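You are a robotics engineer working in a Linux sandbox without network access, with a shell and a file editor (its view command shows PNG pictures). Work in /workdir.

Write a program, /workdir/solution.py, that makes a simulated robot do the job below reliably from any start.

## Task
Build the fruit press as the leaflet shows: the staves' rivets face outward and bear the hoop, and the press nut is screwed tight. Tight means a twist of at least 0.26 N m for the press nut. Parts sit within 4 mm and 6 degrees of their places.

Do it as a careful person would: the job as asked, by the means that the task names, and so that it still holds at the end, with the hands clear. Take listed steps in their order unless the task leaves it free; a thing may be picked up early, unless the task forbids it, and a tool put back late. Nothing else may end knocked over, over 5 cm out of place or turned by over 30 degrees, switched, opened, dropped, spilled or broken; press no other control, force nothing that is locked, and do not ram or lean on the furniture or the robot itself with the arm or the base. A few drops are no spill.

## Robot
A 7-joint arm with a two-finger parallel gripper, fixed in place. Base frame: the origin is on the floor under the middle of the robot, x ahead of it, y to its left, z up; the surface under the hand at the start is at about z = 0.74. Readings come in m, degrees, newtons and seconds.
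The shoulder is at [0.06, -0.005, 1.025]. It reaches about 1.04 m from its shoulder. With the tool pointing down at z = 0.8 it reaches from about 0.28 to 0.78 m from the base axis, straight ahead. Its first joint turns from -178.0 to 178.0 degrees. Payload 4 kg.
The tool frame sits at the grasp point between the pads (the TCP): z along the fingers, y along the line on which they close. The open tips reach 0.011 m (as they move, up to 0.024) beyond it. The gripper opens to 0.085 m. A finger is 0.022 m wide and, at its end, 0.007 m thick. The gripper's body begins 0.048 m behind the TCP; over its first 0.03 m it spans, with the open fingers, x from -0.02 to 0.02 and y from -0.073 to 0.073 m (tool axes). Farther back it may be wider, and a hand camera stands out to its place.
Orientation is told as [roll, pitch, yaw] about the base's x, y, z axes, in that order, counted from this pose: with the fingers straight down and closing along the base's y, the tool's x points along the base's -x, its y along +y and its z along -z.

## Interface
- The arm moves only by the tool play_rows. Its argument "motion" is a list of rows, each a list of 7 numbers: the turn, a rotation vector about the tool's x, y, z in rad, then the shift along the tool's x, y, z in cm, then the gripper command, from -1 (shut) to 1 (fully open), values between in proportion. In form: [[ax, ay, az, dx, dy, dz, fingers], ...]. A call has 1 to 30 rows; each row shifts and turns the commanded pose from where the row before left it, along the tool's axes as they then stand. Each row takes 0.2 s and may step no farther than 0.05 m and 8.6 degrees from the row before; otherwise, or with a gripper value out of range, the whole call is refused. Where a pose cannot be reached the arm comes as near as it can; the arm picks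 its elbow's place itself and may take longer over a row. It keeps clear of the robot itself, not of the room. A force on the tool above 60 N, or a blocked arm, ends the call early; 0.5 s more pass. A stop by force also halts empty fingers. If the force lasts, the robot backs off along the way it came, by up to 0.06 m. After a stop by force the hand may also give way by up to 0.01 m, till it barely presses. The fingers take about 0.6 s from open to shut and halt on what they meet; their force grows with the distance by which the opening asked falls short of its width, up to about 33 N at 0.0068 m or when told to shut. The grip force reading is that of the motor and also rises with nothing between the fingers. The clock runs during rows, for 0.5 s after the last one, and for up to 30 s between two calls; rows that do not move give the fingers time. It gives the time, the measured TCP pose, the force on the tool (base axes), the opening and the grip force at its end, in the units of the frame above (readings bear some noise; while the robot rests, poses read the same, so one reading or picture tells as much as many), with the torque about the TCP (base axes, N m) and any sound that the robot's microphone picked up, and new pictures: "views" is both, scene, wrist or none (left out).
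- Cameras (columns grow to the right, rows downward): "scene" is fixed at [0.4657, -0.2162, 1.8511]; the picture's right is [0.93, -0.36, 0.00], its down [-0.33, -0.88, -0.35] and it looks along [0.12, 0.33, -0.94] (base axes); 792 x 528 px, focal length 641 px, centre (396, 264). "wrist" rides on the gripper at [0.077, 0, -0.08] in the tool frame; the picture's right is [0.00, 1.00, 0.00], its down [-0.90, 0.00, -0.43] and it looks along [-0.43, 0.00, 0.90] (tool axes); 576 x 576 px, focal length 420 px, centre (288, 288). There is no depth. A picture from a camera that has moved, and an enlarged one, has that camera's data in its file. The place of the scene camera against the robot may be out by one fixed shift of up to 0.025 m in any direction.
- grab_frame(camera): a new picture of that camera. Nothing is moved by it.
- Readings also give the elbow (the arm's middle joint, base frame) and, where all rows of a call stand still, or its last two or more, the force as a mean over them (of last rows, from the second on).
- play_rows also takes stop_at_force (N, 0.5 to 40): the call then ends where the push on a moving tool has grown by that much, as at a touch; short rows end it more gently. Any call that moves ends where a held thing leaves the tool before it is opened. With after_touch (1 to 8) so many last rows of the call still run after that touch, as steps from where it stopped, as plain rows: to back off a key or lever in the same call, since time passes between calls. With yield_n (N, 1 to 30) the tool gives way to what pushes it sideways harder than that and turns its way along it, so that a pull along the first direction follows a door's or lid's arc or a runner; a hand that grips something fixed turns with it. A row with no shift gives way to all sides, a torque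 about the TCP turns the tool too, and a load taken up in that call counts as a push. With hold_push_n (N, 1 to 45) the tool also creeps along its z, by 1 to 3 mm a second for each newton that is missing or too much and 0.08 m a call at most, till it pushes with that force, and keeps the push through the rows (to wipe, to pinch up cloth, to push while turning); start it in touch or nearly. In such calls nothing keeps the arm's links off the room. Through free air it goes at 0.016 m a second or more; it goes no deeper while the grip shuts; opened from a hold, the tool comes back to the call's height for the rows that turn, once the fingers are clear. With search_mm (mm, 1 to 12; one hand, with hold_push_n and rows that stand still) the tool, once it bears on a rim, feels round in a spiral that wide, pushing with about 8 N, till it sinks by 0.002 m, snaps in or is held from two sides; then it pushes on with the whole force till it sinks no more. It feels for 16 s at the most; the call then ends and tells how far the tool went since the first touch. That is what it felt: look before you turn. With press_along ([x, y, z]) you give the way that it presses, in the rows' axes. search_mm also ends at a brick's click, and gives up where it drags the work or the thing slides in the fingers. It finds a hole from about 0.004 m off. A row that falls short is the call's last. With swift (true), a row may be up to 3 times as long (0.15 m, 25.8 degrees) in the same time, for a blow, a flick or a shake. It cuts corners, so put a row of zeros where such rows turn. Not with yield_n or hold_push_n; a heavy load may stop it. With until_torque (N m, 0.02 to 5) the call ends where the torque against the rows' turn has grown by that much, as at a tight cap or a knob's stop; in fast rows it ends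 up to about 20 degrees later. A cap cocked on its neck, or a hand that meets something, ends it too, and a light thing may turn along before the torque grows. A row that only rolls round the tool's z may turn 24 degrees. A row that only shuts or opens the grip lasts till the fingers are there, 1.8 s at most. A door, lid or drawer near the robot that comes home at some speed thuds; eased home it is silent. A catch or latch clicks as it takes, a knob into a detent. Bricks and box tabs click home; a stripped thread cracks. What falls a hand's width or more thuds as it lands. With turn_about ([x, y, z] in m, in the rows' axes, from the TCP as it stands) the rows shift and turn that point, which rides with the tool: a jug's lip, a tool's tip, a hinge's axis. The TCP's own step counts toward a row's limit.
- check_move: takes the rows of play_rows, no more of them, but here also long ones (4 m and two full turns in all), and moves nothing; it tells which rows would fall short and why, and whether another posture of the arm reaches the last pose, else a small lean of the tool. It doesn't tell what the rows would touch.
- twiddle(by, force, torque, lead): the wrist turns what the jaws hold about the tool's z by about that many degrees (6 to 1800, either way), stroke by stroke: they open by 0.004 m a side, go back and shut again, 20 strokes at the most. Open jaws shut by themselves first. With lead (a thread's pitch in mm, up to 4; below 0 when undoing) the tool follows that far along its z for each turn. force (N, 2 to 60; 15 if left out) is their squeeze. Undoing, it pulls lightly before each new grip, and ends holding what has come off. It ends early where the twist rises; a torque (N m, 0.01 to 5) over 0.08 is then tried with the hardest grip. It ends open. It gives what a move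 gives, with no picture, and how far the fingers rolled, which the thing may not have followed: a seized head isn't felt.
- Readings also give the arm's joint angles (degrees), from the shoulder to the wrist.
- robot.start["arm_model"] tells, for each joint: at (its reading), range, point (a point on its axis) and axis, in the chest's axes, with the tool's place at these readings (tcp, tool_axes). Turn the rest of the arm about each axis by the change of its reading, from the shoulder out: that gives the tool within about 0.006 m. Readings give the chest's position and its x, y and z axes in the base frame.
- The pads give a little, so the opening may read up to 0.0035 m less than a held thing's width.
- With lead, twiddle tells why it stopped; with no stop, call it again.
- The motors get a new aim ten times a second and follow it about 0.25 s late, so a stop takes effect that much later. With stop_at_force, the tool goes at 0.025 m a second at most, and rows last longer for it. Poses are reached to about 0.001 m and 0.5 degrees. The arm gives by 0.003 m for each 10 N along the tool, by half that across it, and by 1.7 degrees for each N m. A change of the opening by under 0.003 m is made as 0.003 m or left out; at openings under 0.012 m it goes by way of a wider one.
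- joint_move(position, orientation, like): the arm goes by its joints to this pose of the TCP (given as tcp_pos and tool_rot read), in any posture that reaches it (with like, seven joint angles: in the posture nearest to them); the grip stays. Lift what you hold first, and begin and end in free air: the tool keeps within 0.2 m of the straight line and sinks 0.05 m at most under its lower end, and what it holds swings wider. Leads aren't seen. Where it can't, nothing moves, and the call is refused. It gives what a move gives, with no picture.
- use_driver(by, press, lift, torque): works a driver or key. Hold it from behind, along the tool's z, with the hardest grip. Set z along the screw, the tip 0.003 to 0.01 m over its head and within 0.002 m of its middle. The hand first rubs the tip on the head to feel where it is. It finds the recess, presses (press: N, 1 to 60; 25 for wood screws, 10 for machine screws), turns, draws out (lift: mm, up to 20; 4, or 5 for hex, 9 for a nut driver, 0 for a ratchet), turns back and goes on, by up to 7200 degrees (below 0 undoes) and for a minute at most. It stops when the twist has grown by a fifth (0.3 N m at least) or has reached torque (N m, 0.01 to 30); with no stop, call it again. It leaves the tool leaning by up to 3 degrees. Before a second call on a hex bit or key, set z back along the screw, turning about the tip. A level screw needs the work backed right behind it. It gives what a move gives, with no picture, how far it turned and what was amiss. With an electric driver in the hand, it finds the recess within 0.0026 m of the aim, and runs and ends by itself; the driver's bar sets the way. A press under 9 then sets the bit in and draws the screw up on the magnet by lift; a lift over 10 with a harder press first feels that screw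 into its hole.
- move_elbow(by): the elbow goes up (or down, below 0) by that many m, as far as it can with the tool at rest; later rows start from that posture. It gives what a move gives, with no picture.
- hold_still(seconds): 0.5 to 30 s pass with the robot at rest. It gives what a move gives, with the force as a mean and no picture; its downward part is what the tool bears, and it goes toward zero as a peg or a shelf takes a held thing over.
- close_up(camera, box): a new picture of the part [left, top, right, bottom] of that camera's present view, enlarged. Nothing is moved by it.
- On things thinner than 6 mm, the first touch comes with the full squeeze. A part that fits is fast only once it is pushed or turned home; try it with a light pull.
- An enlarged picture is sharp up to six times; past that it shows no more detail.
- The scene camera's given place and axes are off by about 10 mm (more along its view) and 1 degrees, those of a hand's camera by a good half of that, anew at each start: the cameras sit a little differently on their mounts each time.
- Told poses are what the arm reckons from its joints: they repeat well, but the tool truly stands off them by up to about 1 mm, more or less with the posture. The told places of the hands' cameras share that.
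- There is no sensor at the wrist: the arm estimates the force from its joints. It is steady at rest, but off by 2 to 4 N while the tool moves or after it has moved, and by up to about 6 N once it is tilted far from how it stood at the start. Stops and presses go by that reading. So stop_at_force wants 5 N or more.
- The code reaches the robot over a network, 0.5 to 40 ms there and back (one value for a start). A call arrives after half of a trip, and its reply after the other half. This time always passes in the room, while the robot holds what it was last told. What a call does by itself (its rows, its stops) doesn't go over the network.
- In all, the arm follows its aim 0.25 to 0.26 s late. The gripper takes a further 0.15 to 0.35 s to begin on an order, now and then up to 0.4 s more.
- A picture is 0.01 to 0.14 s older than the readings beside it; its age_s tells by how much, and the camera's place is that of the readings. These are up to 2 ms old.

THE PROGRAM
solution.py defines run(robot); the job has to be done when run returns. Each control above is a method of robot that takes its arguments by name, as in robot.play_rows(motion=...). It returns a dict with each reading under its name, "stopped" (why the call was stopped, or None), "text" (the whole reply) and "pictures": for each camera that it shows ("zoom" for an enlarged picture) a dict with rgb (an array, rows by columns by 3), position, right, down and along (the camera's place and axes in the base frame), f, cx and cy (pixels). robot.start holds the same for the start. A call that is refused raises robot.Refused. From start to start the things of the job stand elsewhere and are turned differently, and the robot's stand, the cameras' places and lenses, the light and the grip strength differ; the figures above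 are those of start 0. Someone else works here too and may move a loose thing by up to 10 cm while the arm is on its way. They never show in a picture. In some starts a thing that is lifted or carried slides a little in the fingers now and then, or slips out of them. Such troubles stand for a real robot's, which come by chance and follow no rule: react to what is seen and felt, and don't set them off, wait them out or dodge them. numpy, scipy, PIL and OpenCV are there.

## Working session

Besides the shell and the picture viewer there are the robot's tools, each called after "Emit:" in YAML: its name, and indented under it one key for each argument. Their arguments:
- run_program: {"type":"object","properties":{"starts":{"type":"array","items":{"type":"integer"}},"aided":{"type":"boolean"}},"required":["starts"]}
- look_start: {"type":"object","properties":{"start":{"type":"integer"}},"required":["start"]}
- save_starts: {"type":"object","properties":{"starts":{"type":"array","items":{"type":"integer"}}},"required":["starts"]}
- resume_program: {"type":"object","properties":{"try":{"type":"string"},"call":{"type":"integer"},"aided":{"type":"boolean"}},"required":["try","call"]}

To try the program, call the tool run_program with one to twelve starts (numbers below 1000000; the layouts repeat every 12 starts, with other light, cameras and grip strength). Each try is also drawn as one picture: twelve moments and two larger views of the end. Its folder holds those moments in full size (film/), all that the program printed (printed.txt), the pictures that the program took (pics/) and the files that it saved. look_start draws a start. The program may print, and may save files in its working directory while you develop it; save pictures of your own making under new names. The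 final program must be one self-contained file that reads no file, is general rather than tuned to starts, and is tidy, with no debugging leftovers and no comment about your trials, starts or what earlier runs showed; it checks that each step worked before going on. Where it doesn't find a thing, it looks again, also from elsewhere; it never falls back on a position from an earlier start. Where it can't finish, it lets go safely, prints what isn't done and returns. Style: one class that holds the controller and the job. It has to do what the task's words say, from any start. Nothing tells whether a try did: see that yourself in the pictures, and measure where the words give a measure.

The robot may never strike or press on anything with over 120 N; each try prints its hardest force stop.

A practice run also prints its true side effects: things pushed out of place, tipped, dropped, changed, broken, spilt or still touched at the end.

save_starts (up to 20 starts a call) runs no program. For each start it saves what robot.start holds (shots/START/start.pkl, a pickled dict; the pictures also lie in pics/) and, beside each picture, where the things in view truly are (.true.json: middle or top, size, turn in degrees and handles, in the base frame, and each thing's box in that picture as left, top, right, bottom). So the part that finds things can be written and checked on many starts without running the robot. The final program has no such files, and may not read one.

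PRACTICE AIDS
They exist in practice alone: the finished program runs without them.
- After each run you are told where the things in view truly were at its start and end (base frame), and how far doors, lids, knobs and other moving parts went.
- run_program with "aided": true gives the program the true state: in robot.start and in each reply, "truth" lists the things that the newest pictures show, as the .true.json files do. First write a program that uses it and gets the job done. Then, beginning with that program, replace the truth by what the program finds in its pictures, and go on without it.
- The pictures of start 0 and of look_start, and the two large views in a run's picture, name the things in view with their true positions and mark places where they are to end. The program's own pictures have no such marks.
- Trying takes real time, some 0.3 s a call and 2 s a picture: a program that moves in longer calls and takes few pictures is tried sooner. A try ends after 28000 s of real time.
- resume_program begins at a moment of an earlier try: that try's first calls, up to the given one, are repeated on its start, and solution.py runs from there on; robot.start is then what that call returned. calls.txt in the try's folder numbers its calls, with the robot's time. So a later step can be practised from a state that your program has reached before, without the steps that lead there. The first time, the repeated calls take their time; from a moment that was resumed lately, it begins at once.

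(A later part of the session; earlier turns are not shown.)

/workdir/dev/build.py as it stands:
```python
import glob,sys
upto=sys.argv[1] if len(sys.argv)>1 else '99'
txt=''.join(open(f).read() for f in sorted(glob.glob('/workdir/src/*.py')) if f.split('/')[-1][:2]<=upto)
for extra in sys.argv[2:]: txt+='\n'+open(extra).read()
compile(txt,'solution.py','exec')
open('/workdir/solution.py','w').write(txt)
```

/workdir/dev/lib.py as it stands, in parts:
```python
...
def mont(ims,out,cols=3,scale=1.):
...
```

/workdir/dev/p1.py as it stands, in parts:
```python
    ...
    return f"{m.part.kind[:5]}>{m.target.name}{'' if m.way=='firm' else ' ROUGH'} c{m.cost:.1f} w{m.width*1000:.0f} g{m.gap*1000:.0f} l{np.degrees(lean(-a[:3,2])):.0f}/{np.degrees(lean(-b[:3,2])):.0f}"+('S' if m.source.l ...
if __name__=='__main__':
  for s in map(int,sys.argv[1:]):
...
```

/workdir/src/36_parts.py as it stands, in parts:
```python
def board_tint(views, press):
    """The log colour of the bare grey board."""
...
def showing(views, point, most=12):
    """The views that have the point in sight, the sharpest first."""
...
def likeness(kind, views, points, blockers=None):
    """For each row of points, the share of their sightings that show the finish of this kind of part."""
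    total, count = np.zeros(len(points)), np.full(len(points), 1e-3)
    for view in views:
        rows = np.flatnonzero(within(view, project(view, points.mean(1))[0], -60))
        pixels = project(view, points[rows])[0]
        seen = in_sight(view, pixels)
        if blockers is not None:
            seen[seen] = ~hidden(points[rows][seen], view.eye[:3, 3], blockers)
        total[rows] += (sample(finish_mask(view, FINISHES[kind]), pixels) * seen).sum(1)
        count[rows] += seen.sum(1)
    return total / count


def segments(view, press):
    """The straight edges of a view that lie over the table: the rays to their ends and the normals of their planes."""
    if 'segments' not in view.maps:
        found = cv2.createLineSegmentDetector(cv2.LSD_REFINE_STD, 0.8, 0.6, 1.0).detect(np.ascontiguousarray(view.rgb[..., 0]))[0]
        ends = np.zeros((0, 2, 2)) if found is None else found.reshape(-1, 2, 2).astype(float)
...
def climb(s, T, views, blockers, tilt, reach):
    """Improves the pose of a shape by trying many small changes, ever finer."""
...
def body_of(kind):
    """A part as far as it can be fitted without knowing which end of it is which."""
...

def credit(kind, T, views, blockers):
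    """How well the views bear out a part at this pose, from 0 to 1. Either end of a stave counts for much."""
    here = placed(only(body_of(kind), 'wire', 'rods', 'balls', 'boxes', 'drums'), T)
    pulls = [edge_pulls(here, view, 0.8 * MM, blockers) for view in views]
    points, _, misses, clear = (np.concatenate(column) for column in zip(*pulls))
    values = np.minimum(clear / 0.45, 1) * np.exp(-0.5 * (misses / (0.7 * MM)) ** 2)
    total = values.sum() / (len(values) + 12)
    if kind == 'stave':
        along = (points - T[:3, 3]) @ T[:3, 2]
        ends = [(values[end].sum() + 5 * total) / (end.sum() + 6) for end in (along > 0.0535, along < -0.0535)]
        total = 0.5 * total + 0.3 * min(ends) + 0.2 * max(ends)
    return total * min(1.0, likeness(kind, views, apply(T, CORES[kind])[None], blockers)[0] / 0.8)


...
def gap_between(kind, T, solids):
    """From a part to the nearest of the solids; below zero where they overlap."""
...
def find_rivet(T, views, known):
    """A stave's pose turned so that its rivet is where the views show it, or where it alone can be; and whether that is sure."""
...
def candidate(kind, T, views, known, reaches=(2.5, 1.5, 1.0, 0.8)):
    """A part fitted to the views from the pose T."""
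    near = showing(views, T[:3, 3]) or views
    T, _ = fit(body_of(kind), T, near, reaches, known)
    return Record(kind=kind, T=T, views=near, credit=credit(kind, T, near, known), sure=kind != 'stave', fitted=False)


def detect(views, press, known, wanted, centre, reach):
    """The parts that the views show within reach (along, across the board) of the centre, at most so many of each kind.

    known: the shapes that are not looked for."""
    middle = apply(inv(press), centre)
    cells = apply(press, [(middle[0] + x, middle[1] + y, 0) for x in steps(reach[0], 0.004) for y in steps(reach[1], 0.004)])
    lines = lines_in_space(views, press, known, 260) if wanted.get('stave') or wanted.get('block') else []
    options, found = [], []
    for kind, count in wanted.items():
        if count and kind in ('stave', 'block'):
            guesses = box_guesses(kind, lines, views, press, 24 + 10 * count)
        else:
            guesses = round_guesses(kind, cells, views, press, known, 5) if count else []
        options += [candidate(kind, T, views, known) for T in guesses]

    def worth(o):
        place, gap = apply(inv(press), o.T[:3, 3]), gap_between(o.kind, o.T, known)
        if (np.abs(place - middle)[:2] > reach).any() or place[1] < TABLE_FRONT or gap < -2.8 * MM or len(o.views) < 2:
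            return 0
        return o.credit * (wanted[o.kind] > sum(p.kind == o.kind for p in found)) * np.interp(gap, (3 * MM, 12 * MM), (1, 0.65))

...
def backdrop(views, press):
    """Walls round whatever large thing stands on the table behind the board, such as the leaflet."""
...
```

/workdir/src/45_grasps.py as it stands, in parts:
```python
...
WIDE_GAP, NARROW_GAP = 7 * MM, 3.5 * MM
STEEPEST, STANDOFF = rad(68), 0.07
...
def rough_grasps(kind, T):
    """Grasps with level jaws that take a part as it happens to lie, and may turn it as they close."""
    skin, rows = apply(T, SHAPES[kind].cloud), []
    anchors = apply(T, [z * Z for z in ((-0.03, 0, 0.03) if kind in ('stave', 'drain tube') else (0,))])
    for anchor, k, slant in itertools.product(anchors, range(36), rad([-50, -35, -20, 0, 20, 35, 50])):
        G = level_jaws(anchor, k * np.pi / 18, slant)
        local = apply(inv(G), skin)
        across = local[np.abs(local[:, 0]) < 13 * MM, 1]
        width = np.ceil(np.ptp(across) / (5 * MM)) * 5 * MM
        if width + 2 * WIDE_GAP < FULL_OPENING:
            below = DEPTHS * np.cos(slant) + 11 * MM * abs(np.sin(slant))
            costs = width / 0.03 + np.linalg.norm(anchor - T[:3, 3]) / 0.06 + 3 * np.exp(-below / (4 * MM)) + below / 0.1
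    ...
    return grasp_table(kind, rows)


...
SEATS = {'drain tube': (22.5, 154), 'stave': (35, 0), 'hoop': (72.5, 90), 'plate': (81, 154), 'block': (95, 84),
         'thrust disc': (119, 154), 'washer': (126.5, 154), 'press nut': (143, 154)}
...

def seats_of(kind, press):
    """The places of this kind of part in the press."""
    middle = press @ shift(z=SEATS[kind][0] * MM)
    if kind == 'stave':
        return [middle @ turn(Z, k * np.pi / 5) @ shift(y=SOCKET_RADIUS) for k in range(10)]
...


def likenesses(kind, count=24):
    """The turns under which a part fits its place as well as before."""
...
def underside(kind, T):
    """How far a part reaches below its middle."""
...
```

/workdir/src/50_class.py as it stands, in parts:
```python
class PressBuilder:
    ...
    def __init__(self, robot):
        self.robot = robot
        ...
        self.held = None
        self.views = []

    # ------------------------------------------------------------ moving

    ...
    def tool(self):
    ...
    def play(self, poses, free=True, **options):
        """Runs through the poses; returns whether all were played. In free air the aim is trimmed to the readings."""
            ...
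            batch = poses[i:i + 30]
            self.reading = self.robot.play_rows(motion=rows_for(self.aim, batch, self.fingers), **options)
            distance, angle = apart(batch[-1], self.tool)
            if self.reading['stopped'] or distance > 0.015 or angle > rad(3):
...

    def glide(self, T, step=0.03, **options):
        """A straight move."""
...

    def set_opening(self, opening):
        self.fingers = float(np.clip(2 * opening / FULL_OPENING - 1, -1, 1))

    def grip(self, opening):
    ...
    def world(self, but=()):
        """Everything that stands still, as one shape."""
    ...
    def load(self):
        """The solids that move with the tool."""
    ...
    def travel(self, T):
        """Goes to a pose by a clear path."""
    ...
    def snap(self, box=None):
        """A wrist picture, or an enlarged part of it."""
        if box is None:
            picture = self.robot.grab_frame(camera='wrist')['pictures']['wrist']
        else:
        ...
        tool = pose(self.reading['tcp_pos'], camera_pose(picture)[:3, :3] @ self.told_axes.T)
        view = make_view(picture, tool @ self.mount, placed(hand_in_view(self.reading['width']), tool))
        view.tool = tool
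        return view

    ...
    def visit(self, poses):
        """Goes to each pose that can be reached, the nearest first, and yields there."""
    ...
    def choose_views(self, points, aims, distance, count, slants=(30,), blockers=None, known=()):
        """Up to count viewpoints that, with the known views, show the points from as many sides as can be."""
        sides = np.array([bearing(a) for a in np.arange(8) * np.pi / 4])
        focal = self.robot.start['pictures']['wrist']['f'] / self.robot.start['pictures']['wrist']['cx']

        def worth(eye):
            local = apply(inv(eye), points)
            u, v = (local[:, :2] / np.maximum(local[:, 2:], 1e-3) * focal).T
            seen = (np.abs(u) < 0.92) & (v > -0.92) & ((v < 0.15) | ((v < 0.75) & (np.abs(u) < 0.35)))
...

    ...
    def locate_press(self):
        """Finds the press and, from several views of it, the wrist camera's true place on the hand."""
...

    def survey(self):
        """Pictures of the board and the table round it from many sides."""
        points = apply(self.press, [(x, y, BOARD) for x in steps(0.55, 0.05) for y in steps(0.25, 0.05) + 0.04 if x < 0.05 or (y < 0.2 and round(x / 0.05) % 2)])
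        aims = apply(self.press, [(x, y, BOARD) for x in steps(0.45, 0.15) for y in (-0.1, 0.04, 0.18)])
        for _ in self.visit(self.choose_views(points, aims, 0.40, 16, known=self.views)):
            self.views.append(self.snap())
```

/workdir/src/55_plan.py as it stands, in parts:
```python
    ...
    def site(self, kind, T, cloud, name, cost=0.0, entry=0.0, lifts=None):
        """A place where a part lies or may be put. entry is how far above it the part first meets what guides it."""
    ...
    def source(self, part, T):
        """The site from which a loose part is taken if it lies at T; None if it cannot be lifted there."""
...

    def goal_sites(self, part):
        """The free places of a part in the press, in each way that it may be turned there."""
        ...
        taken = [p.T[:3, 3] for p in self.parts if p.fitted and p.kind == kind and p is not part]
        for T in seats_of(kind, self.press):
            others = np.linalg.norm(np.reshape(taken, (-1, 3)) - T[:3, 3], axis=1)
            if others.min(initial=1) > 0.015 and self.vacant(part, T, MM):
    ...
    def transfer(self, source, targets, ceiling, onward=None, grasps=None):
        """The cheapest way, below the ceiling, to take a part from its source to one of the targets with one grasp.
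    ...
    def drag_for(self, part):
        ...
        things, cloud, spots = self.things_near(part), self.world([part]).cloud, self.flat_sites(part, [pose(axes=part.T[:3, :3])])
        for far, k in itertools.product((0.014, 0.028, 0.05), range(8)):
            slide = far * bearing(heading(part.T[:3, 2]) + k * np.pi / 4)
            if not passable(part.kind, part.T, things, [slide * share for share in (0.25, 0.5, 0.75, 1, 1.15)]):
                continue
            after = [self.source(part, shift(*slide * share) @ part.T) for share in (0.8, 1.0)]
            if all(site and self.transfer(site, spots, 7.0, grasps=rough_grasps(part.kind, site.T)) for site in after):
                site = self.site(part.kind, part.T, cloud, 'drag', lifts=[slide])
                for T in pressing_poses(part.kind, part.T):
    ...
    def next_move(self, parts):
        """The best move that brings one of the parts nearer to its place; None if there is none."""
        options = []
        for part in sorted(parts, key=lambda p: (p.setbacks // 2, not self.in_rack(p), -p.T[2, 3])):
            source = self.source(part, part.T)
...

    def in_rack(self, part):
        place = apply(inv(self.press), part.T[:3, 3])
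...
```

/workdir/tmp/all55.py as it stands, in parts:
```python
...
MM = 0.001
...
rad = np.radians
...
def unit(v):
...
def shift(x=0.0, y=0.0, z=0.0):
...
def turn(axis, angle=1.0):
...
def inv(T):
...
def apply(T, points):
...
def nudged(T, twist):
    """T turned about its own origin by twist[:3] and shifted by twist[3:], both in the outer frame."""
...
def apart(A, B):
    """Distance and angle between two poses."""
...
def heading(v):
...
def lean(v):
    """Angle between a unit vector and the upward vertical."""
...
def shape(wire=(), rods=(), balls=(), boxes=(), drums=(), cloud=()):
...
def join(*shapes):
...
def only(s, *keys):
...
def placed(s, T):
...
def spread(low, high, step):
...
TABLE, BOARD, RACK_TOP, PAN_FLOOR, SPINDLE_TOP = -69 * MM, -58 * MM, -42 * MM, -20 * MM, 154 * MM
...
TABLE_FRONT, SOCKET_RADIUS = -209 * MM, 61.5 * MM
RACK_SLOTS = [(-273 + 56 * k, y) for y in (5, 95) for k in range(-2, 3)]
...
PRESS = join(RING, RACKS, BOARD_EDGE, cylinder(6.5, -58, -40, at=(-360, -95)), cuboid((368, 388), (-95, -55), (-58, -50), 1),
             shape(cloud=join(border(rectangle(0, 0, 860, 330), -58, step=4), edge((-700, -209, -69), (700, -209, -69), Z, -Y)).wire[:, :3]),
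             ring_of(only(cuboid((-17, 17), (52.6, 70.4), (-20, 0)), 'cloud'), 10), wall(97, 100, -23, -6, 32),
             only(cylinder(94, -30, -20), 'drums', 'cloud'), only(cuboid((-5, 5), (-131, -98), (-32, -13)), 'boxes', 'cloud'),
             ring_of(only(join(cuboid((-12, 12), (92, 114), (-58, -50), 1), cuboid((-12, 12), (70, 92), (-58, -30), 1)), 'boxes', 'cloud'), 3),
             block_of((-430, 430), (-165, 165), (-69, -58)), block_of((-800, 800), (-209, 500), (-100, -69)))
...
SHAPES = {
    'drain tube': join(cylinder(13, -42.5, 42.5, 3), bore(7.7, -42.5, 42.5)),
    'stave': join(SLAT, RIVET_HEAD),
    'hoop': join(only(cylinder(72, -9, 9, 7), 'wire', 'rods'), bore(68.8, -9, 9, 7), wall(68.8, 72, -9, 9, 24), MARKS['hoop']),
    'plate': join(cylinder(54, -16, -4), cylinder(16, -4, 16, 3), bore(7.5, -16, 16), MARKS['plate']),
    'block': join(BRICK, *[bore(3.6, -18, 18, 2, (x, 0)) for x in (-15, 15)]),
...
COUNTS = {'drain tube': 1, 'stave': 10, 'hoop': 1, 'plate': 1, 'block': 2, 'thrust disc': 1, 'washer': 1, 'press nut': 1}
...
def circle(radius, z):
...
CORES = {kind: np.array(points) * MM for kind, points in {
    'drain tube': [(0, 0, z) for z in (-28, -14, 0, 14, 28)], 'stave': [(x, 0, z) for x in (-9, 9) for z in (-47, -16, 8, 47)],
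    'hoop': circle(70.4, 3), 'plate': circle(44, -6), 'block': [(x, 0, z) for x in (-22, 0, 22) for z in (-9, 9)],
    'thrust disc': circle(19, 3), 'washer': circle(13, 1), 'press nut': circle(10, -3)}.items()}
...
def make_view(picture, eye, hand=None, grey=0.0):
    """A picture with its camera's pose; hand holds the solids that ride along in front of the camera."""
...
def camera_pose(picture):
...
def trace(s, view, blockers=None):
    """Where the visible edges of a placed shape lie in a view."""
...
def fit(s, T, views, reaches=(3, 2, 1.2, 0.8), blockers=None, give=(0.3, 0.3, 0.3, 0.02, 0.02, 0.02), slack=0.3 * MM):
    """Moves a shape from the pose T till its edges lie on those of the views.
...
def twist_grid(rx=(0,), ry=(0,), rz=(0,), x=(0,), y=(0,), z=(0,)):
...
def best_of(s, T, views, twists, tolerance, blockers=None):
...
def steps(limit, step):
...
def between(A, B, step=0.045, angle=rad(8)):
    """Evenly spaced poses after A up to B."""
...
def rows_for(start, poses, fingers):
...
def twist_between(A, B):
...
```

```bash
cd /workdir; python3 - <<'EOF'
s=open('/workdir/src/45_grasps.py').read()
s=s.replace("width = np.ceil(np.ptp(across) / (5 * MM)) * 5 * MM","width = np.round(np.ptp(across) / (2 * MM)) * 2 * MM")
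s=s.replace('''def seats_of(kind, press):
    """The places of this kind of part in the press."""
    middle = press @ shift(z=SEATS[kind][0] * MM)
''','''def seats_of(kind, press):
    """The places of this kind of part in the press."""
    middle = press @ shift(z=SEATS[kind][0] * MM)
''')
open('/workdir/src/45_grasps.py','w').write(s)
s=open('/workdir/src/55_plan.py').read()
s=s.replace("itertools.product((0.014, 0.028, 0.05), range(8))","itertools.product((0.007, 0.014, 0.028, 0.05, 0.1, 0.16), range(8))")
s=s.replace("[slide * share for share in (0.25, 0.5, 0.75, 1, 1.15)]","[unit(slide) * d for d in spread(0, far + 2 * MM, 7 * MM)]")
s=s.replace('''            after = [self.source(part, shift(*slide * share) @ part.T) for share in (0.8, 1.0)]
            if all(site and self.transfer(site, spots, 7.0, grasps=rough_grasps(part.kind, site.T)) for site in after):
''','''            after = self.source(part, shift(*slide) @ part.T)
            if after and (self.transfer(after, spots, 5.5) or self.transfer(after, spots, 5.5, grasps=rough_grasps(part.kind, after.T))):
''')
s=s.replace('''        for T in seats_of(kind, self.press):
''','''        for T in self.seats(kind):
''').replace('''    def goal_sites(self''','''    def seats(self, kind):
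        """The places of a kind of part in the press; those of the blocks follow the plate's pegs."""
        yaws = [heading(self.press[:3, :3].T @ p.T[:3, 0]) for p in self.parts if p.kind == 'plate' and p.fitted and kind == 'block']
        return seats_of(kind, self.press @ turn(Z, sum(yaws)))

    def goal_sites(self''')
open('/workdir/src/55_plan.py','w').write(s)

s=open('/workdir/src/36_parts.py').read()
s=s.replace("sure=kind != 'stave', fitted=False)","sure=kind != 'stave', fitted=False, setbacks=0)")
s=s.replace('''def detect(views, press, known, wanted, centre, reach):''','''def detect(views, press, known, wanted, centre, reach, hints=()):''')
s=s.replace('''    known: the shapes that are not looked for."""''','''    known: the shapes that are not looked for; hints: parts as they were last known, which may have moved only a little."""''')
s=s.replace('''    options, found = [], []
    for kind, count in wanted.items():''','''    options, found = [], []
    for hint in hints:
        near = showing(views, hint.T[:3, 3], 8)
        starts = [hint.T] + [climb(body_of(hint.kind), shift(z=z) @ hint.T, near, known, 0.2, 0.008) for z in (-0.012, 0, 0.012)]
        options += [candidate(hint.kind, T, views, known) for T in starts]
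    for kind, count in wanted.items():''')
s=s.replace("gap_between(o.kind, o.T, known)\n        if (np.abs(place - middle)[:2] > reach).any() or place[1] < TABLE_FRONT or gap < -2.8 * MM or len(o.views) < 2:",
"gap_between(o.kind, o.T, known)\n        if (np.abs(place - middle)[:2] > reach).any() or place[1] < TABLE_FRONT or len(o.views) < 2:\n            return 0\n        if gap < -2.8 * MM and not guided(o.kind, inv(press) @ o.T):")
s=s.replace('''def detect(views''','''def guided(kind, T):
    """Whether a part at this pose in the press's frame is in a rack's slot or on the spindle or pegs."""
    guides = np.array({'stave': RACK_SLOTS, 'block': [(0, 32), (0, -32)], 'hoop': np.zeros((0, 2))}.get(kind, [(0, 0)])) * MM
    return abs(T[2, 2]) > 0.98 and np.linalg.norm(guides - T[:2, 3], axis=1).min(initial=1) < 6 * MM


def detect(views''')
open('/workdir/src/36_parts.py','w').write(s)
s=open('/workdir/src/55_plan.py').read()
s=s[:s.index("    def in_rack")].rstrip('\n')+'\n'
s=s.replace("not self.in_rack(p)","not guided(p.kind, inv(self.press) @ p.T)")
open('/workdir/src/55_plan.py','w').write(s)

s=open('/workdir/src/50_class.py').read()
s=s.replace('''        self.views = []

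''','''        self.missing = []
        self.views = []
        self.grey = 0.0
        self.settled = True
        self.focal = picture['f'] / picture['cx']

''',1)
s=s.replace("        focal = self.robot.start['pictures']['wrist']['f'] / self.robot.start['pictures']['wrist']['cx']\n","").replace("1e-3) * focal).T","1e-3) * self.focal).T")
s=s.replace('''            self.reading = self.robot.play_rows(motion=rows_for(self.aim, batch, self.fingers), **options)
''','''            self.reading, self.settled = self.robot.play_rows(motion=rows_for(self.aim, batch, self.fingers), **options), False
''')
s=s.replace('''    def set_opening(self''','''    def settle(self):
        if not self.settled:
            self.reading, self.settled = self.robot.hold_still(seconds=0.5), True

    def inch(self, T, step, force=None, **options):
        """A straight move that makes up for how far the arm stands off its aim; returns whether it went all the way."""
        if force:
            options['stop_at_force'] = force
        return self.play(between(self.aim, nudged(T, twist_between(self.tool, self.aim)), step), free=False, **options)

    def set_opening(self''')
s=s.replace('''        if box is None:
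            picture = self.robot.grab''','''        self.settle()
        if box is None:
            picture = self.robot.grab''')
s=s.replace("self.reading['width']), tool))\n        view.tool","self.reading['width']), tool), self.grey)\n        view.tool")
old=s[s.index("    def survey(self):"):]
new='''    def survey(self):
        """Takes pictures of the board and the table round it from many sides, and finds in them what is missing."""
        points = apply(self.press, [(x, y, BOARD) for x in steps(0.55, 0.05) for y in steps(0.25, 0.05) + 0.04 if x < 0.05 or (y < 0.2 and round(x / 0.05) % 2)])
        aims = apply(self.press, [(x, y, BOARD) for x in steps(0.45, 0.15) for y in (-0.1, 0.04, 0.18)])
        views, self.views = self.views, []
        views += [self.snap() for _ in self.visit(self.choose_views(points, aims, 0.40, 22 - len(views), known=views))]
        self.grey = board_tint(views, self.press)
        for view in views:
            view.grey = self.grey
        picture = self.robot.grab_frame(camera='scene')['pictures']['scene']
        scene = make_view(picture, camera_pose(picture))
        scene.grey = board_tint([scene], self.press)
        self.surroundings = backdrop(views + [scene], self.press)
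        self.take_stock(views, apply(self.press, (0, 0.06, 0)), (0.62, 0.28))

    def look_round(self, centre, radius, count):
        """Takes pictures of a spot from several sides and brings what is known of the parts there up to date."""
        points = centre + radius * np.array([(x, y, 0) for x in steps(0.8, 0.4) for y in steps(0.8, 0.4)])
        poses = self.choose_views(points, [centre], 0.22 + radius, count, (20, 35, 50), self.world())
        self.take_stock([self.snap() for _ in self.visit(poses)], centre, (radius + 0.03, radius + 0.03))

    def lacking(self):
        return {kind: count - sum(p.kind == kind for p in self.parts) for kind, count in COUNTS.items()}

    def lose(self, part):
        """Takes a part off the list of those whose places are known."""
        self.parts = [p for p in self.parts if p is not part]
        self.missing.append(part)
        self.held = None if part is self.held else self.held

    def take_stock(self, views, centre, reach):
        """Checks the loose parts round the centre against new views, and looks in them for the parts that are lacking."""
        for part in list(self.parts):
            if not part.fitted and (np.abs(self.press[:3, :2].T @ (part.T[:3, 3] - centre)) < reach).all():
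                seen = candidate(part.kind, part.T, views, self.world([part]))
                if seen.credit > 0.45 and len(seen.views) > 2:
                    part.T, part.views = seen.T, seen.views
                elif len(showing(views, part.T[:3, 3])) > 2:
                    self.lose(part)
        found = detect(views, self.press, self.world(), self.lacking(), centre, reach, self.missing)
        for part in found:
            former = min([p for p in self.missing if p.kind == part.kind], key=lambda p: apart(p.T, part.T)[0], default=None)
            if former:
                self.missing = [p for p in self.missing if p is not former]
                part.setbacks = former.setbacks
            part.fitted = self.in_place(part)
        self.parts += found
'''
s=s.replace(old,new)
open('/workdir/src/50_class.py','w').write(s)
EOF
cat > src/60_act.py <<'EOF'

    # ------------------------------------------------------------ handling

    def in_place(self, part):
        """Whether a part sits in one of its places in the press."""
        if part.kind == 'press nut':
            return False
        return any(apart(part.T, T)[0] < 3.2 * MM and min(apart(part.T, T @ R)[1] for R in likenesses(part.kind, 120)) < rad(5)
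                   for T in seats_of(part.kind, self.press))

    def confirm(self, part, view):
        """Fits a part to a close view; raises if it is not where it was known to be."""
        blockers = self.world([part])
        give = (0.05,) * 3 + (0.002,) * 3 if part.views else (0.004, 0.004, 0.02) + (0.0004, 0.0004, 0.0002)
        T, _ = fit(body_of(part.kind), part.T, [view] + part.views[:6], (2, 1.2, 0.8), blockers, give)
        part.credit = credit(part.kind, T, [view], blockers)
        if part.credit < 0.36:
            self.lose(part)
            raise RuntimeError(f'the {part.kind} is not where it was')
        part.T = T

    def measure_hold(self, view):
        """Finds how the held part sits between the fingers, where it may have slid or turned."""
        part, back, pivot = self.held, inv(view.tool), shift(z=0.012)
        own = Record(**{**vars(view), 'eye': self.mount, 'hand': placed(view.hand, back)})
        blockers = placed(only(self.world(), 'boxes', 'drums'), back)
        s = placed(body_of(part.kind), inv(pivot) @ part.in_hand)
        slides = twist_grid(ry=rad(steps(20, 2)), x=steps(0.012, 0.0015), z=steps(0.015, 0.0015))
        options = []
        for start, bonus in ((pivot, 0.05), (best_of(s, pivot, [own], slides, 1.0 * MM, blockers)[0], 0)):
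            T, _ = fit(s, start, [own], (2, 1.2, 0.8, 0.6), blockers, (0.002, 0.012, 0.002, 0.0008, 0.0001, 0.0008), 1e-6)
            T = T @ inv(pivot) @ part.in_hand
            options.append((credit(part.kind, T, [own], blockers) + bonus, T))
        part.credit, part.in_hand = max(options, key=lambda option: option[0])

    def check_grip(self):
        """Raises if the held part has left the fingers."""
        part = self.held
        part.T = self.tool @ part.in_hand
        if self.reading['width'] < part.width - 5 * MM or self.reading['width'] < 0.4 * part.width:
            self.lose(part)
            raise RuntimeError(f'the {part.kind} has slipped out of the fingers')

    def withdraw(self):
        """Draws the open hand back along its axis."""
        self.inch(self.tool @ shift(z=-0.02), 0.007)
        self.glide(self.aim @ shift(z=0.02 - STANDOFF))

    def pick(self, move):
        """Takes a part and lifts it clear."""
        part, planned = move.part, move.part.T
        self.set_opening(move.width + 2 * move.gap)
        self.travel(part.T @ move.grasp @ shift(z=-STANDOFF))
        self.confirm(part, self.snap())
        if apart(part.T @ move.grasp, planned @ move.grasp)[0] > 2.5 * MM:
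            raise RuntimeError(f'the {part.kind} lies a little off where it was seen')
        T = part.T @ move.grasp
        self.inch(T @ shift(z=-0.03), 0.02)
        self.inch(T @ shift(z=-0.008), 0.005, 8)
        self.inch(T, 0.002, 6)
        off = twist_between(np.eye(4), inv(T) @ self.tool)
        if off[5] < -3 * MM:
            self.withdraw()
            self.lose(part)
            raise RuntimeError(f'the fingers met something on their way to the {part.kind}')
        self.grip(0)
        part.width = move.width if move.way == 'firm' else 8 * MM
        if not part.width - 4.5 * MM < self.reading['width'] < move.width + 2.5 * MM:
            self.grip(move.width + 2 * move.gap)
            self.withdraw()
            self.lose(part)
            raise RuntimeError(f'the fingers did not close on the {part.kind} as they should')
        self.held, part.views, part.fitted = part, [], False
        part.in_hand = inv(move.grasp @ nudged(np.eye(4), off * (0, 1, 0, 1, 0, 1)))
        start = self.tool
        self.inch(shift(*move.source.lifts[0]) @ start, 0.004, 20)
        self.check_grip()
        self.inch(shift(*move.source.lifts[-1]) @ start, 0.012)
        self.check_grip()

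    def sight(self, site, view):
        """The site's pose as the view shows it, going by the socket, slot, pegs or spindle that is to take the part."""
        held = self.held
        guides = join(placed(PRESS, self.press), *[placed(SHAPES[p.kind], p.T) for p in self.parts if p.fitted])
        mouth = site.T[:3, 3] + Z * (site.entry - underside(held.kind, site.T))
        guides.wire = guides.wire[np.linalg.norm(guides.wire[:, :3] - mouth, axis=1) < 0.11]
        blockers = join(placed(SHAPES[held.kind], view.tool @ held.in_hand), *[placed(SHAPES[p.kind], p.T) for p in self.parts if not p.fitted and p is not held])
        T, _ = fit(placed(guides, shift(*-mouth)), shift(*mouth), [view], (1.5, 1.0, 0.7), blockers, (1e-5,) * 3 + (0.0004, 0.0004, 0.0001), 1e-6)
        return shift(*T[:3, 3] - mouth) @ site.T

    def bring(self, T, height, step, force=None):
        """Moves the held part to this height above the pose T; returns the height at which it then is."""
        self.inch(shift(z=height) @ T @ inv(self.held.in_hand), step, force)
        self.check_grip()
        return self.held.T[2, 3] - T[2, 3]

    def insert(self, site):
        """Lowers the held part into its socket or slot or onto its spindle or pegs, feeling round if it does not go in."""
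        toward = unit((self.tool @ self.mount)[:3, 2] * (1, 1, 0) + 1e-6 * X)
        self.bring(site.T, site.entry + 0.018, 0.015)
        for along, across in PROBES:
            self.bring(site.T, site.entry + 0.007, 0.004, 8)
            view = self.snap()
            self.measure_hold(view)
            T = shift(*(along * toward + across * np.cross(Z, toward)) * MM) @ self.sight(site, view)
            self.bring(T, site.entry + 0.0045, 0.002)
            self.bring(T, site.entry + 0.002, 0.002)
            inside = max(site.entry - 0.009, 0.002)
            if self.bring(T, inside, 0.001, 6) < inside + 2.5 * MM:
                break
        else:
            return False
        T = shift(*(self.held.T[:3, 3] - T[:3, 3]) * (0.5, 0.5, 0)) @ T
        for force in (10, 14, 18):
            if self.held.T[2, 3] - T[2, 3] > 0.007:
                self.bring(T, 0.004, 0.005, force)
        return self.bring(T, -0.003, 0.001, 7) < 3 * MM

    def release(self):
        part, self.held = self.held, None
        self.grip(self.reading['width'] + 2 * NARROW_GAP + 2 * MM)
        self.withdraw()
        return part

    def put(self, site, firm=True):
        """Carries the held part to a site and leaves it there; returns False, still holding it, if it does not go in."""
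        part = self.held
        hover = shift(*site.lifts[-1]) @ site.T
        self.travel(hover @ inv(part.in_hand))
        self.check_grip()
        if firm:
            self.measure_hold(self.snap())
        if site.entry:
            self.bring(hover, 0, 0.01)
            if not self.insert(site):
                self.bring(hover, 0, 0.008)
                return False
        elif self.bring(site.T, 0.012, 0.01) > 0:
            self.bring(site.T, -0.007, 0.0015, 5)
        part.T = shift(z=-{'flat': 3, 'press': 5 * (part.kind == 'washer')}.get(site.name, 0) * MM) @ site.T
        self.release()
        if not firm:
            self.lose(part)
            return True
        view = self.snap()
        self.confirm(part, view)
        if not part.sure:
            part.T, part.sure = find_rivet(part.T, [view], self.world([part]))
        part.fitted = self.in_place(part)
        return True

    def drag(self, move):
        """Slides a part along the ground under the shut fingertips."""
        self.set_opening(0)
        self.travel(move.tool @ shift(z=-STANDOFF))
        self.confirm(move.part, self.snap())
        self.inch(move.tool @ shift(z=-0.008), 0.02)
        self.inch(move.tool @ shift(z=0.006), 0.001, 6)
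        self.play(between(self.aim, shift(*move.slide) @ self.aim, 0.003), free=False, stop_at_force=20)
        self.withdraw()
        move.part.T = shift(*move.slide) @ move.part.T
        self.lose(move.part)

    def make(self, move):
        if move.way == 'drag':
            return self.drag(move)
        self.pick(move)
        if not self.put(move.target, move.way == 'firm'):
            raise RuntimeError(f'the {move.part.kind} does not go in')
EOF
cat >> src/45_grasps.py <<'EOF'


# Where to try a part that does not go in at once: mm along and across the camera's line of sight.
PROBES = [(0, 0), (0, 0), (1.6, 0), (-1.6, 0), (0, 1.3), (0, -1.3), (3.2, 0), (-3.2, 0), (2, 2), (-2, -2), (2, -2), (-2, 2)]
EOF
cat > dev/harness.py <<'EOF'
import time,pickle,traceback,os
def dumpview(v): return dict(rgb=v.rgb,f=v.f,centre=v.centre,eye=v.eye,tool=getattr(v,'tool',None),hand=vars(v.hand),grey=v.grey)
def undumpview(v):
    w=make_view(dict(rgb=v['rgb'],f=v['f'],cx=v['centre'][0]+.5,cy=v['centre'][1]+.5),v['eye'],Record(**v['hand']),v['grey']);w.tool=v['tool'];return w
class Spy:
    def __init__(s,robot,n=0): s.robot=robot;s.start=robot.start;s.Refused=robot.Refused;s.n=n;s.pics=0;s.truth=[]
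    def __getattr__(s,name):
        def f(**k):
            r=getattr(s.robot,name)(**k);s.n+=1
            if r.get('truth'): s.truth=r['truth']
            if r.get('pictures'): s.pics+=1
            if name=='play_rows':
                LOG(f"   #{s.n} rows {len(k['motion'])} {[(a,b) for a,b in k.items() if a!='motion']} t{r['clock']} F{r['wrist_force']} M{r['moment']} w{r['width']*1000:.1f} z{r['tcp_pos'][2]} {r['stopped'] or ''} {r.get('sound') or ''}")
            return r
        return f
def LOG(*a):
    with open('log.txt','a') as f: print(*a,file=f)
def mm(v): return np.round(np.asarray(v)*1000,1).tolist()
def dtw(A,B):
    t=twist_between(A,B);return f'{np.round(np.degrees(t[:3]),1).tolist()} {mm(t[3:])}'
class Dev(PressBuilder):
    def light_state(s):
        d={k:v for k,v in vars(s).items() if k not in('robot','views','reading')}
        d['reading']={k:v for k,v in s.reading.items() if k not in('pictures','truth')}
        d['parts']=[Record(**{**vars(p),'views':[],'is_held':p is s.held}) for p in s.parts];d['missing']=[Record(**{**vars(p),'views':[]}) for p in s.missing];d['held']=None
        d['surroundings']=shape(cloud=s.surroundings.cloud.astype(np.float32))
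        return d
    def checkpoint(s,tag=''):
        d=s.light_state();os.makedirs('ck',exist_ok=True)
        for p,q in zip(s.parts,d['parts']):
            for v in p.views[:6]:
                if not hasattr(v,'file'):
                    v.file=os.path.abspath(f'ck/v{s.robot.n}_{id(v)}.pkl');pickle.dump(dumpview(v),open(v.file,'wb'))
                q.views.append(v.file)
        d['n']=s.robot.n;pickle.dump(d,open(f'ck/{s.robot.n}.pkl','wb'));LOG(f'CHECKPOINT {s.robot.n} {tag} clock {s.reading["clock"]} real {time.time()-T0:.0f}')
    def snap(s,box=None):
        v=super().snap(box)
        if s.parts and KEEP:
            os.makedirs('ck',exist_ok=True);d=s.light_state();d['surroundings']=shape();pickle.dump((dumpview(v),d,s.robot.truth),open(f'ck/p{s.robot.n}.pkl','wb'))
        return v
    def confirm(s,part,view):
        T=part.T
        try: super().confirm(part,view)
        finally: LOG(f'  p{s.robot.n} confirm {part.kind} credit {part.credit:.2f} {dtw(T,part.T)}')
    def measure_hold(s,view):
        T=s.held.in_hand;super().measure_hold(view);LOG(f'  p{s.robot.n} hold credit {s.held.credit:.2f} {dtw(T,s.held.in_hand)}')
    def sight(s,site,view):
        T=super().sight(site,view);LOG(f'  p{s.robot.n} sight {mm(T[:3,3]-site.T[:3,3])}');return T
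    def bring(s,T,height,step,force=None):
        h=super().bring(T,height,step,force);LOG(f'  bring {height*1000:.1f} -> {dtw(T,s.held.T)}');return h
    def take_stock(s,views,centre,reach):
        n=[p for p in s.parts];super().take_stock(views,centre,reach)
        LOG(f'  stock {len(views)} views; new',[(p.kind[:5],round(p.credit,2),mm(apply(inv(s.press),p.T[:3,3])),p.sure,p.fitted) for p in s.parts if not any(p is q for q in n)],'lacking',{k:v for k,v in s.lacking().items() if v})
    def make(s,m):
        if m.way=='drag': t=f"drag {mm(m.slide)} l{np.degrees(lean(-m.tool[:3,2])):.0f}"
        else:
            a,b=m.part.T@m.grasp,m.target.T@m.grasp
            t=f"{m.part.kind}>{m.target.name} {m.way} c{m.cost:.1f} w{m.width*1000:.0f} g{m.gap*1000:.0f} l{np.degrees(lean(-a[:3,2])):.0f}/{np.degrees(lean(-b[:3,2])):.0f} sure {m.part.sure} to {mm(apply(inv(s.press),m.target.T[:3,3]))}"
        s.checkpoint();LOG('MOVE',t,'from',mm(apply(inv(s.press),m.part.T[:3,3])))
        try: super().make(m)
        except RuntimeError as e: LOG('TROUBLE',s.robot.n,e);raise
def restore(d,robot=None):
    B=Dev.__new__(Dev);B.__dict__.update(d);B.views=[];B.robot=robot;B.surroundings=shape(cloud=B.surroundings.cloud.astype(float))
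    cache={}
    for p in B.parts:
        for f in p.views:
            if f not in cache: cache[f]=undumpview(pickle.load(open(f,'rb')));cache[f].file=f
        p.views=[cache[f] for f in p.views]
        if p.is_held: B.held=p
    return B
def begin(robot,path=None):
    if path is None: return Dev(Spy(robot))
    d=pickle.load(open(path,'rb'));return restore(d,Spy(robot,d['n']))
T0=time.time();KEEP=True
EOF
cat > dev/t1.py <<'EOF'
def run(robot):
    B=begin(robot);B.locate_press();B.survey();B.checkpoint('surveyed')
    for _ in range(4):
        kind=next(k for k in COUNTS if any(p.kind==k and not p.fitted for p in B.parts))
        try: B.make(B.next_move([p for p in B.parts if p.kind==kind and not p.fitted]))
        except RuntimeError as e: print(e);break
    B.checkpoint('end')
EOF
python3 dev/build.py 99 dev/harness.py dev/t1.py; cd dev; timeout 300 python3 p1.py 6
```

```text
6 35 62s #10 stave>flat c4.4 w30 g4 l35/34 3s | #7 drag [-0. -7.  0.] l0 15s | #7 stave>rack c4.4 w30 g4 l41/45 1s
```

Emit:
run_program:
  starts: [7]
  aided: true

```text
start 7: the program ran to its end; ended at 131 s after 80 calls; force stops 0; side effects: none; picture: runs/010_start7/film.png
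truly, at the start (base frame, m): press stave middle [0.475, 0.503, 0.758], turned -120.0 degrees; press stave middle [0.288, 0.438, 0.757], turned -53.0 degrees; press stave middle [0.196, 0.679, 0.795], turned 38.0 degrees; press stave middle [0.257, 0.766, 0.795], turned 59.0 degrees; press stave middle [0.325, 0.63, 0.806], turned -23.0 degrees; press stave middle [0.13, 0.509, 0.795], turned 115.0 degrees; press stave middle [0.41, 0.591, 0.768], turned 140.0 degrees; press stave middle [0.483, 0.652, 0.754], turned -57.0 degrees; press stave middle [0.21, 0.468, 0.756], turned 82.0 degrees; press stave middle [0.52, 0.603, 0.752], turned 97.0 degrees; pressing block middle [0.156, 0.57, 0.769], turned -144.0 degrees; pressing block middle [0.44, 0.198, 0.766], turned 41.0 degrees; drain tube middle [0.265, 0.555, 0.793], turned 120.0 degrees; press hoop middle [0.745, 0.257, 0.76], turned -45.0 degrees; pressing plate middle [0.559, 0.144, 0.767], turned 135.0 degrees; thrust disc middle [0.638, 0.017, 0.757], turned -67.0 degrees
truly, at the end (base frame, m): press stave middle [0.475, 0.503, 0.758], turned -120.0 degrees; press stave middle [0.288, 0.438, 0.757], turned -53.0 degrees; press stave middle [0.196, 0.679, 0.795], turned 38.0 degrees; press stave middle [0.257, 0.766, 0.795], turned 59.0 degrees; press stave middle [0.325, 0.63, 0.806], turned -23.0 degrees; press stave middle [0.13, 0.509, 0.795], turned 115.0 degrees; press stave middle [0.41, 0.591, 0.768], turned 140.0 degrees; press stave middle [0.483, 0.652, 0.754], turned -57.0 degrees; press stave middle [0.21, 0.468, 0.756], turned 82.0 degrees; press stave middle [0.52, 0.603, 0.752], turned 97.0 degrees; pressing block middle [0.156, 0.57, 0.769], turned -144.0 degrees; pressing block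 middle [0.44, 0.198, 0.766], turned 41.0 degrees; drain tube middle [0.265, 0.555, 0.793], turned 120.0 degrees; press hoop middle [0.745, 0.257, 0.76], turned -45.0 degrees; pressing plate middle [0.559, 0.144, 0.767], turned 135.0 degrees; thrust disc middle [0.638, 0.017, 0.757], turned -67.0 degrees
the drain tube is not where it was
```

```bash
cd /workdir; cat runs/010_start7/log.txt | tail -22 | cut -c1-900; ls runs/010_start7 runs/010_start7/ck; tail -5 runs/010_start7/calls.txt | cut -c1-200
```

```text
   #35 rows 6 [] t42.0 F[-1.0, 0.2, 1.9] M[-0.55, 0.13, -0.17] w85.1 z1.0085  
   #38 rows 9 [] t45.5 F[0.6, -2.3, -0.6] M[0.18, 0.3, 0.19] w85.1 z1.0098  
   #41 rows 12 [] t49.6 F[2.0, -1.3, 1.8] M[-0.36, 0.24, 0.04] w85.1 z1.008  
   #44 rows 16 [] t55.2 F[0.2, -2.0, 1.7] M[0.26, 0.31, 0.1] w85.1 z1.0098  
   #47 rows 13 [] t60.3 F[1.8, -1.9, -0.3] M[-0.04, 0.25, 0.02] w85.1 z1.0077  
   #50 rows 16 [] t65.1 F[1.2, -2.2, -0.1] M[-0.04, 0.34, 0.2] w85.1 z1.0103  
   #53 rows 8 [] t68.5 F[-0.8, -1.0, 0.0] M[0.05, -0.05, -0.05] w85.1 z1.0097  
   #56 rows 4 [] t71.1 F[0.0, -1.2, 0.1] M[-0.19, 0.16, 0.09] w85.1 z1.0101  
   #59 rows 5 [] t73.7 F[1.3, -1.6, 0.9] M[-0.21, 0.26, 0.17] w85.1 z1.0103  
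   #62 rows 10 [] t77.4 F[0.3, -1.7, 0.7] M[0.1, 0.31, 0.13] w85.1 z1.0093  
   #65 rows 5 [] t80.2 F[1.5, -1.5, 0.7] M[-0.04, 0.32, 0.2] w85.1 z1.0106  
   #68 rows 24 [] t86.7 F[-1.7, -1.3, 0.7] M[-0.32, -0.02, -0.19] w85.1 z1.0077  
   #71 rows 6 [] t90.2 F[1.8, -1.4, 2.1] M[-0.23, 0.39, 0.24] w85.1 z1.008  
   #74 rows 5 [] t93.6 F[1.3, -0.5, -0.8] M[-0.25, 0.11, 0.21] w85.1 z1.008  
  stock 22 views; new [('block', np.float64(0.81), [60.6, -178.8, -43.0], True, False), ('drain', np.float64(0.81), [-315.0, -50.1, -15.2], True, False), ('stave', np.float64(0.81), [-378.8, -181.0, -13.9], np.True_, False), ('block', np.float64(0.8), [-403.1, -116.9, -39.7], True, False), ('plate', np.float64(0.8), [183.0, -133.1, -41.2], True, False), ('thrus', np.float64(0.78), [329.0, -167.5, -52.2], True, False), ('stave', np.float64(0.77), [-326.8, 48.1, -3.0], np.True_, False), ('stave', np.float64(0.76), [-237.8, 77.7, -37.9], np.False_, False), ('stave', np.float64(0.76), [-130.3, 61.7, -53.6], np.True_, False), ('washe', np.float64(0.75), [377.9, -75.2, -48.7], True, False), ('stave', np.float64(0.74), [-454.8, -10.8, -14.1], np.True_, False), ('press', np.float64(0.73), [417.3, 49.0, -43.4], True, False), ('stave', np.float64(0.72), [-292.8, -151.2, -50.2], np.False_, False), 
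CHECKPOINT 77 surveyed clock 94.6 real 109
CHECKPOINT 77  clock 94.6 real 111
MOVE drain tube>press firm c0.9 w26 g7 l30/30 sure True to [0.0, 0.0, 22.5] from [-315.0, -50.1, -15.2]
   #78 rows 21 [] t129.7 F[0.4, -0.9, 1.7] M[0.19, 0.28, 0.13] w39.6 z0.8952  
  p80 confirm drain tube credit 0.00 [0.0, 0.0, 0.0] [0.0, 0.0, 0.0]
TROUBLE 80 the drain tube is not where it was
CHECKPOINT 80 end clock 130.7 real 128
runs/010_start7:
calls.txt
ck
film
film.png
log.txt
pics
printed.txt
solution.py

runs/010_start7/ck:
77.pkl
80.pkl
p80.pkl
v77_139684552458496.pkl
v77_139684552461664.pkl
v77_139684552463680.pkl
v77_139684552464064.pkl
v77_139684552464448.pkl
v77_139684552467184.pkl
v77_139684552478432.pkl
v77_139684552481120.pkl
v77_139684552481888.pkl
v77_139684552982288.pkl
v77_139684553172608.pkl
v77_139684553178896.pkl
v77_139684553321504.pkl
v77_139684553325200.pkl
v77_139684553391504.pkl
v77_139684553391936.pkl
v77_139684555293648.pkl
v77_139684555298448.pkl
v77_139684555308576.pkl
v77_139684564311136.pkl
v77_139684801085744.pkl
v77_139684804735088.pkl
76 94.7 s grab_frame
77 94.8 s grab_frame
78 129.7 s play_rows
79 130.7 s hold_still
80 130.7 s grab_frame
```

```bash
cd /workdir; cat > dev/pv.py <<'EOF'
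from lib import *
load('99');exec(open('/workdir/dev/harness.py').read());LOG=lambda *a:None
import glob
def rundir(r): return glob.glob(f'/workdir/runs/{int(r):03d}_*')[0] if str(r).isdigit() else glob.glob(f'/workdir/runs/{r}*')[0]
def shot(r,n):
    v,d,truth=pickle.load(open(f'{rundir(r)}/ck/p{n}.pkl','rb'));B=restore(d);B.truth=truth;return undumpview(v),B
def overlay(v,shapes,k=1.0,blockers=None):
    im=cv2.resize(v.rgb,None,fx=k,fy=k,interpolation=cv2.INTER_CUBIC)
    for j,s in enumerate(shapes):
        if not len(s.wire):continue
        t=trace(s,v,blockers)
        for p in t.pixels: cv2.circle(im,tuple(int((x+.5)*k*16-8) for x in p),14,[(0,255,0),(0,128,255),(255,0,255),(255,255,0)][j%4],-1,cv2.LINE_AA,4)
    return im
if __name__=='__main__':
    ims=[]
    for n in sys.argv[2:]:
        v,B=shot(sys.argv[1],n)
        H=placed(SHAPES[B.held.kind],v.tool@B.held.in_hand) if B.held else shape()
        im=overlay(v,[join(*[placed(SHAPES[p.kind],p.T) for p in B.parts if p is not B.held]),placed(PRESS,B.press),H],1.0,join(B.world(),H));cv2.putText(im,n,(5,20),0,.7,(255,255,255),2);ims.append(im)
    mont(ims,'/workdir/tmp/pv.png',min(3,len(ims)))
EOF
cd dev; python3 pv.py 10 80
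```

```text
(no output)
```

View /workdir/tmp/pv.png

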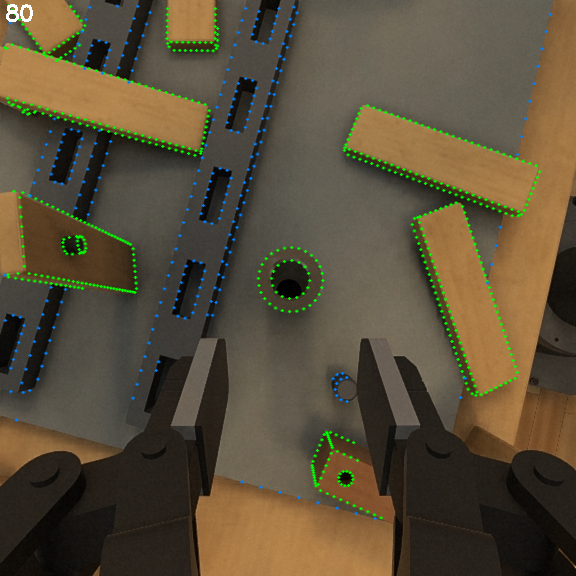

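```bash
cd /workdir; python3 - <<'EOF'
s=open('/workdir/src/36_parts.py').read()
s=s.replace('''    """How well the views bear out a part at this pose, from 0 to 1. Either end of a stave counts for much."""''','''    """How well the edges in the views bear out a part at this pose, from 0 to 1. Either end of a stave counts for much."""''').replace("def credit(kind","def edge_credit(kind")
s=s.replace('''    return total * min(1.0, likeness(kind, views, apply(T, CORES[kind])[None], blockers)[0] / 0.8)
''','''    return total


def credit(kind, T, views, blockers):
    """The same, if the colour is right too."""
    return edge_credit(kind, T, views, blockers) * min(1.0, likeness(kind, views, apply(T, CORES[kind])[None], blockers)[0] / 0.8)
''')
open('/workdir/src/36_parts.py','w').write(s)
s=open('/workdir/src/60_act.py').read()
s=s.replace("= credit(part.kind","= edge_credit(part.kind").replace("((credit(part.kind","((edge_credit(part.kind")
open('/workdir/src/60_act.py','w').write(s)
s=open('/workdir/dev/harness.py').read()
s=s.replace("round(p.credit,2),mm(apply(inv(s.press),p.T[:3,3])),p.sure,p.fitted)","round(float(p.credit),2),np.round(1000*apply(inv(s.press),p.T[:3,3])).astype(int).tolist(),int(p.sure),int(p.fitted))")
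open('/workdir/dev/harness.py','w').write(s)
EOF
cat > dev/res.sh <<'EOF'
# res.sh RUN CALL MOVES : build a dev solution that resumes from a checkpoint
cd /workdir; d=$(ls -d runs/$1*); 
cat > tmp/t_res.py <<EOT
def run(robot):
    B=begin(robot,'/workdir/$d/ck/$2.pkl')
    for _ in range($3):
        kind=next(k for k in COUNTS if any(p.kind==k and not p.fitted for p in B.parts))
        try: B.make(B.next_move([p for p in B.parts if p.kind==kind and not p.fitted]))
        except RuntimeError as e: print(e);break
    B.checkpoint('end')
EOT
python3 dev/build.py 99 dev/harness.py tmp/t_res.py; echo $d
EOF
sh dev/res.sh 010 77 4
```

```text
runs/010_start7
```

Emit:
resume_program:
  try: "010_start7"
  call: 77
  aided: true

```text
start 7: the program ran to its end; ended at 138 s after 28 calls; force stops 0; side effects: none; picture: runs/011_start7/film.png
truly, at the start (base frame, m): press stave middle [0.475, 0.503, 0.758], turned -120.0 degrees; press stave middle [0.288, 0.438, 0.757], turned -53.0 degrees; press stave middle [0.196, 0.679, 0.795], turned 38.0 degrees; press stave middle [0.257, 0.766, 0.795], turned 59.0 degrees; press stave middle [0.325, 0.63, 0.806], turned -23.0 degrees; press stave middle [0.13, 0.509, 0.795], turned 115.0 degrees; press stave middle [0.41, 0.591, 0.768], turned 140.0 degrees; press stave middle [0.483, 0.652, 0.754], turned -57.0 degrees; press stave middle [0.21, 0.468, 0.756], turned 82.0 degrees; press stave middle [0.52, 0.603, 0.752], turned 97.0 degrees; pressing block middle [0.156, 0.57, 0.769], turned -144.0 degrees; pressing block middle [0.44, 0.198, 0.766], turned 41.0 degrees; drain tube middle [0.265, 0.555, 0.793], turned 120.0 degrees; press hoop middle [0.745, 0.257, 0.76], turned -45.0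 degrees; pressing plate middle [0.559, 0.144, 0.767], turned 135.0 degrees; thrust disc middle [0.638, 0.017, 0.757], turned -67.0 degrees
truly, at the end (base frame, m): press stave middle [0.475, 0.503, 0.758], turned -120.0 degrees; press stave middle [0.288, 0.438, 0.757], turned -53.0 degrees; press stave middle [0.196, 0.679, 0.795], turned 38.0 degrees; press stave middle [0.257, 0.766, 0.795], turned 59.0 degrees; press stave middle [0.325, 0.63, 0.806], turned -23.0 degrees; press stave middle [0.13, 0.509, 0.795], turned 115.0 degrees; press stave middle [0.41, 0.591, 0.768], turned 140.0 degrees; press stave middle [0.483, 0.652, 0.754], turned -57.0 degrees; press stave middle [0.209, 0.468, 0.756], turned 82.0 degrees; press stave middle [0.52, 0.603, 0.752], turned 97.0 degrees; pressing block middle [0.156, 0.57, 0.769], turned -144.0 degrees; pressing block middle [0.44, 0.198, 0.766], turned 41.0 degrees; drain tube middle [0.523, 0.368, 0.829], turned -166.0 degrees; press hoop middle [0.745, 0.257, 0.76], turned -45.0 degrees; pressing plate middle [0.559, 0.144, 0.767], turned 135.0 degrees; thrust disc middle [0.638, 0.017, 0.757], turned -67.0 degrees
there is no clear path
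```

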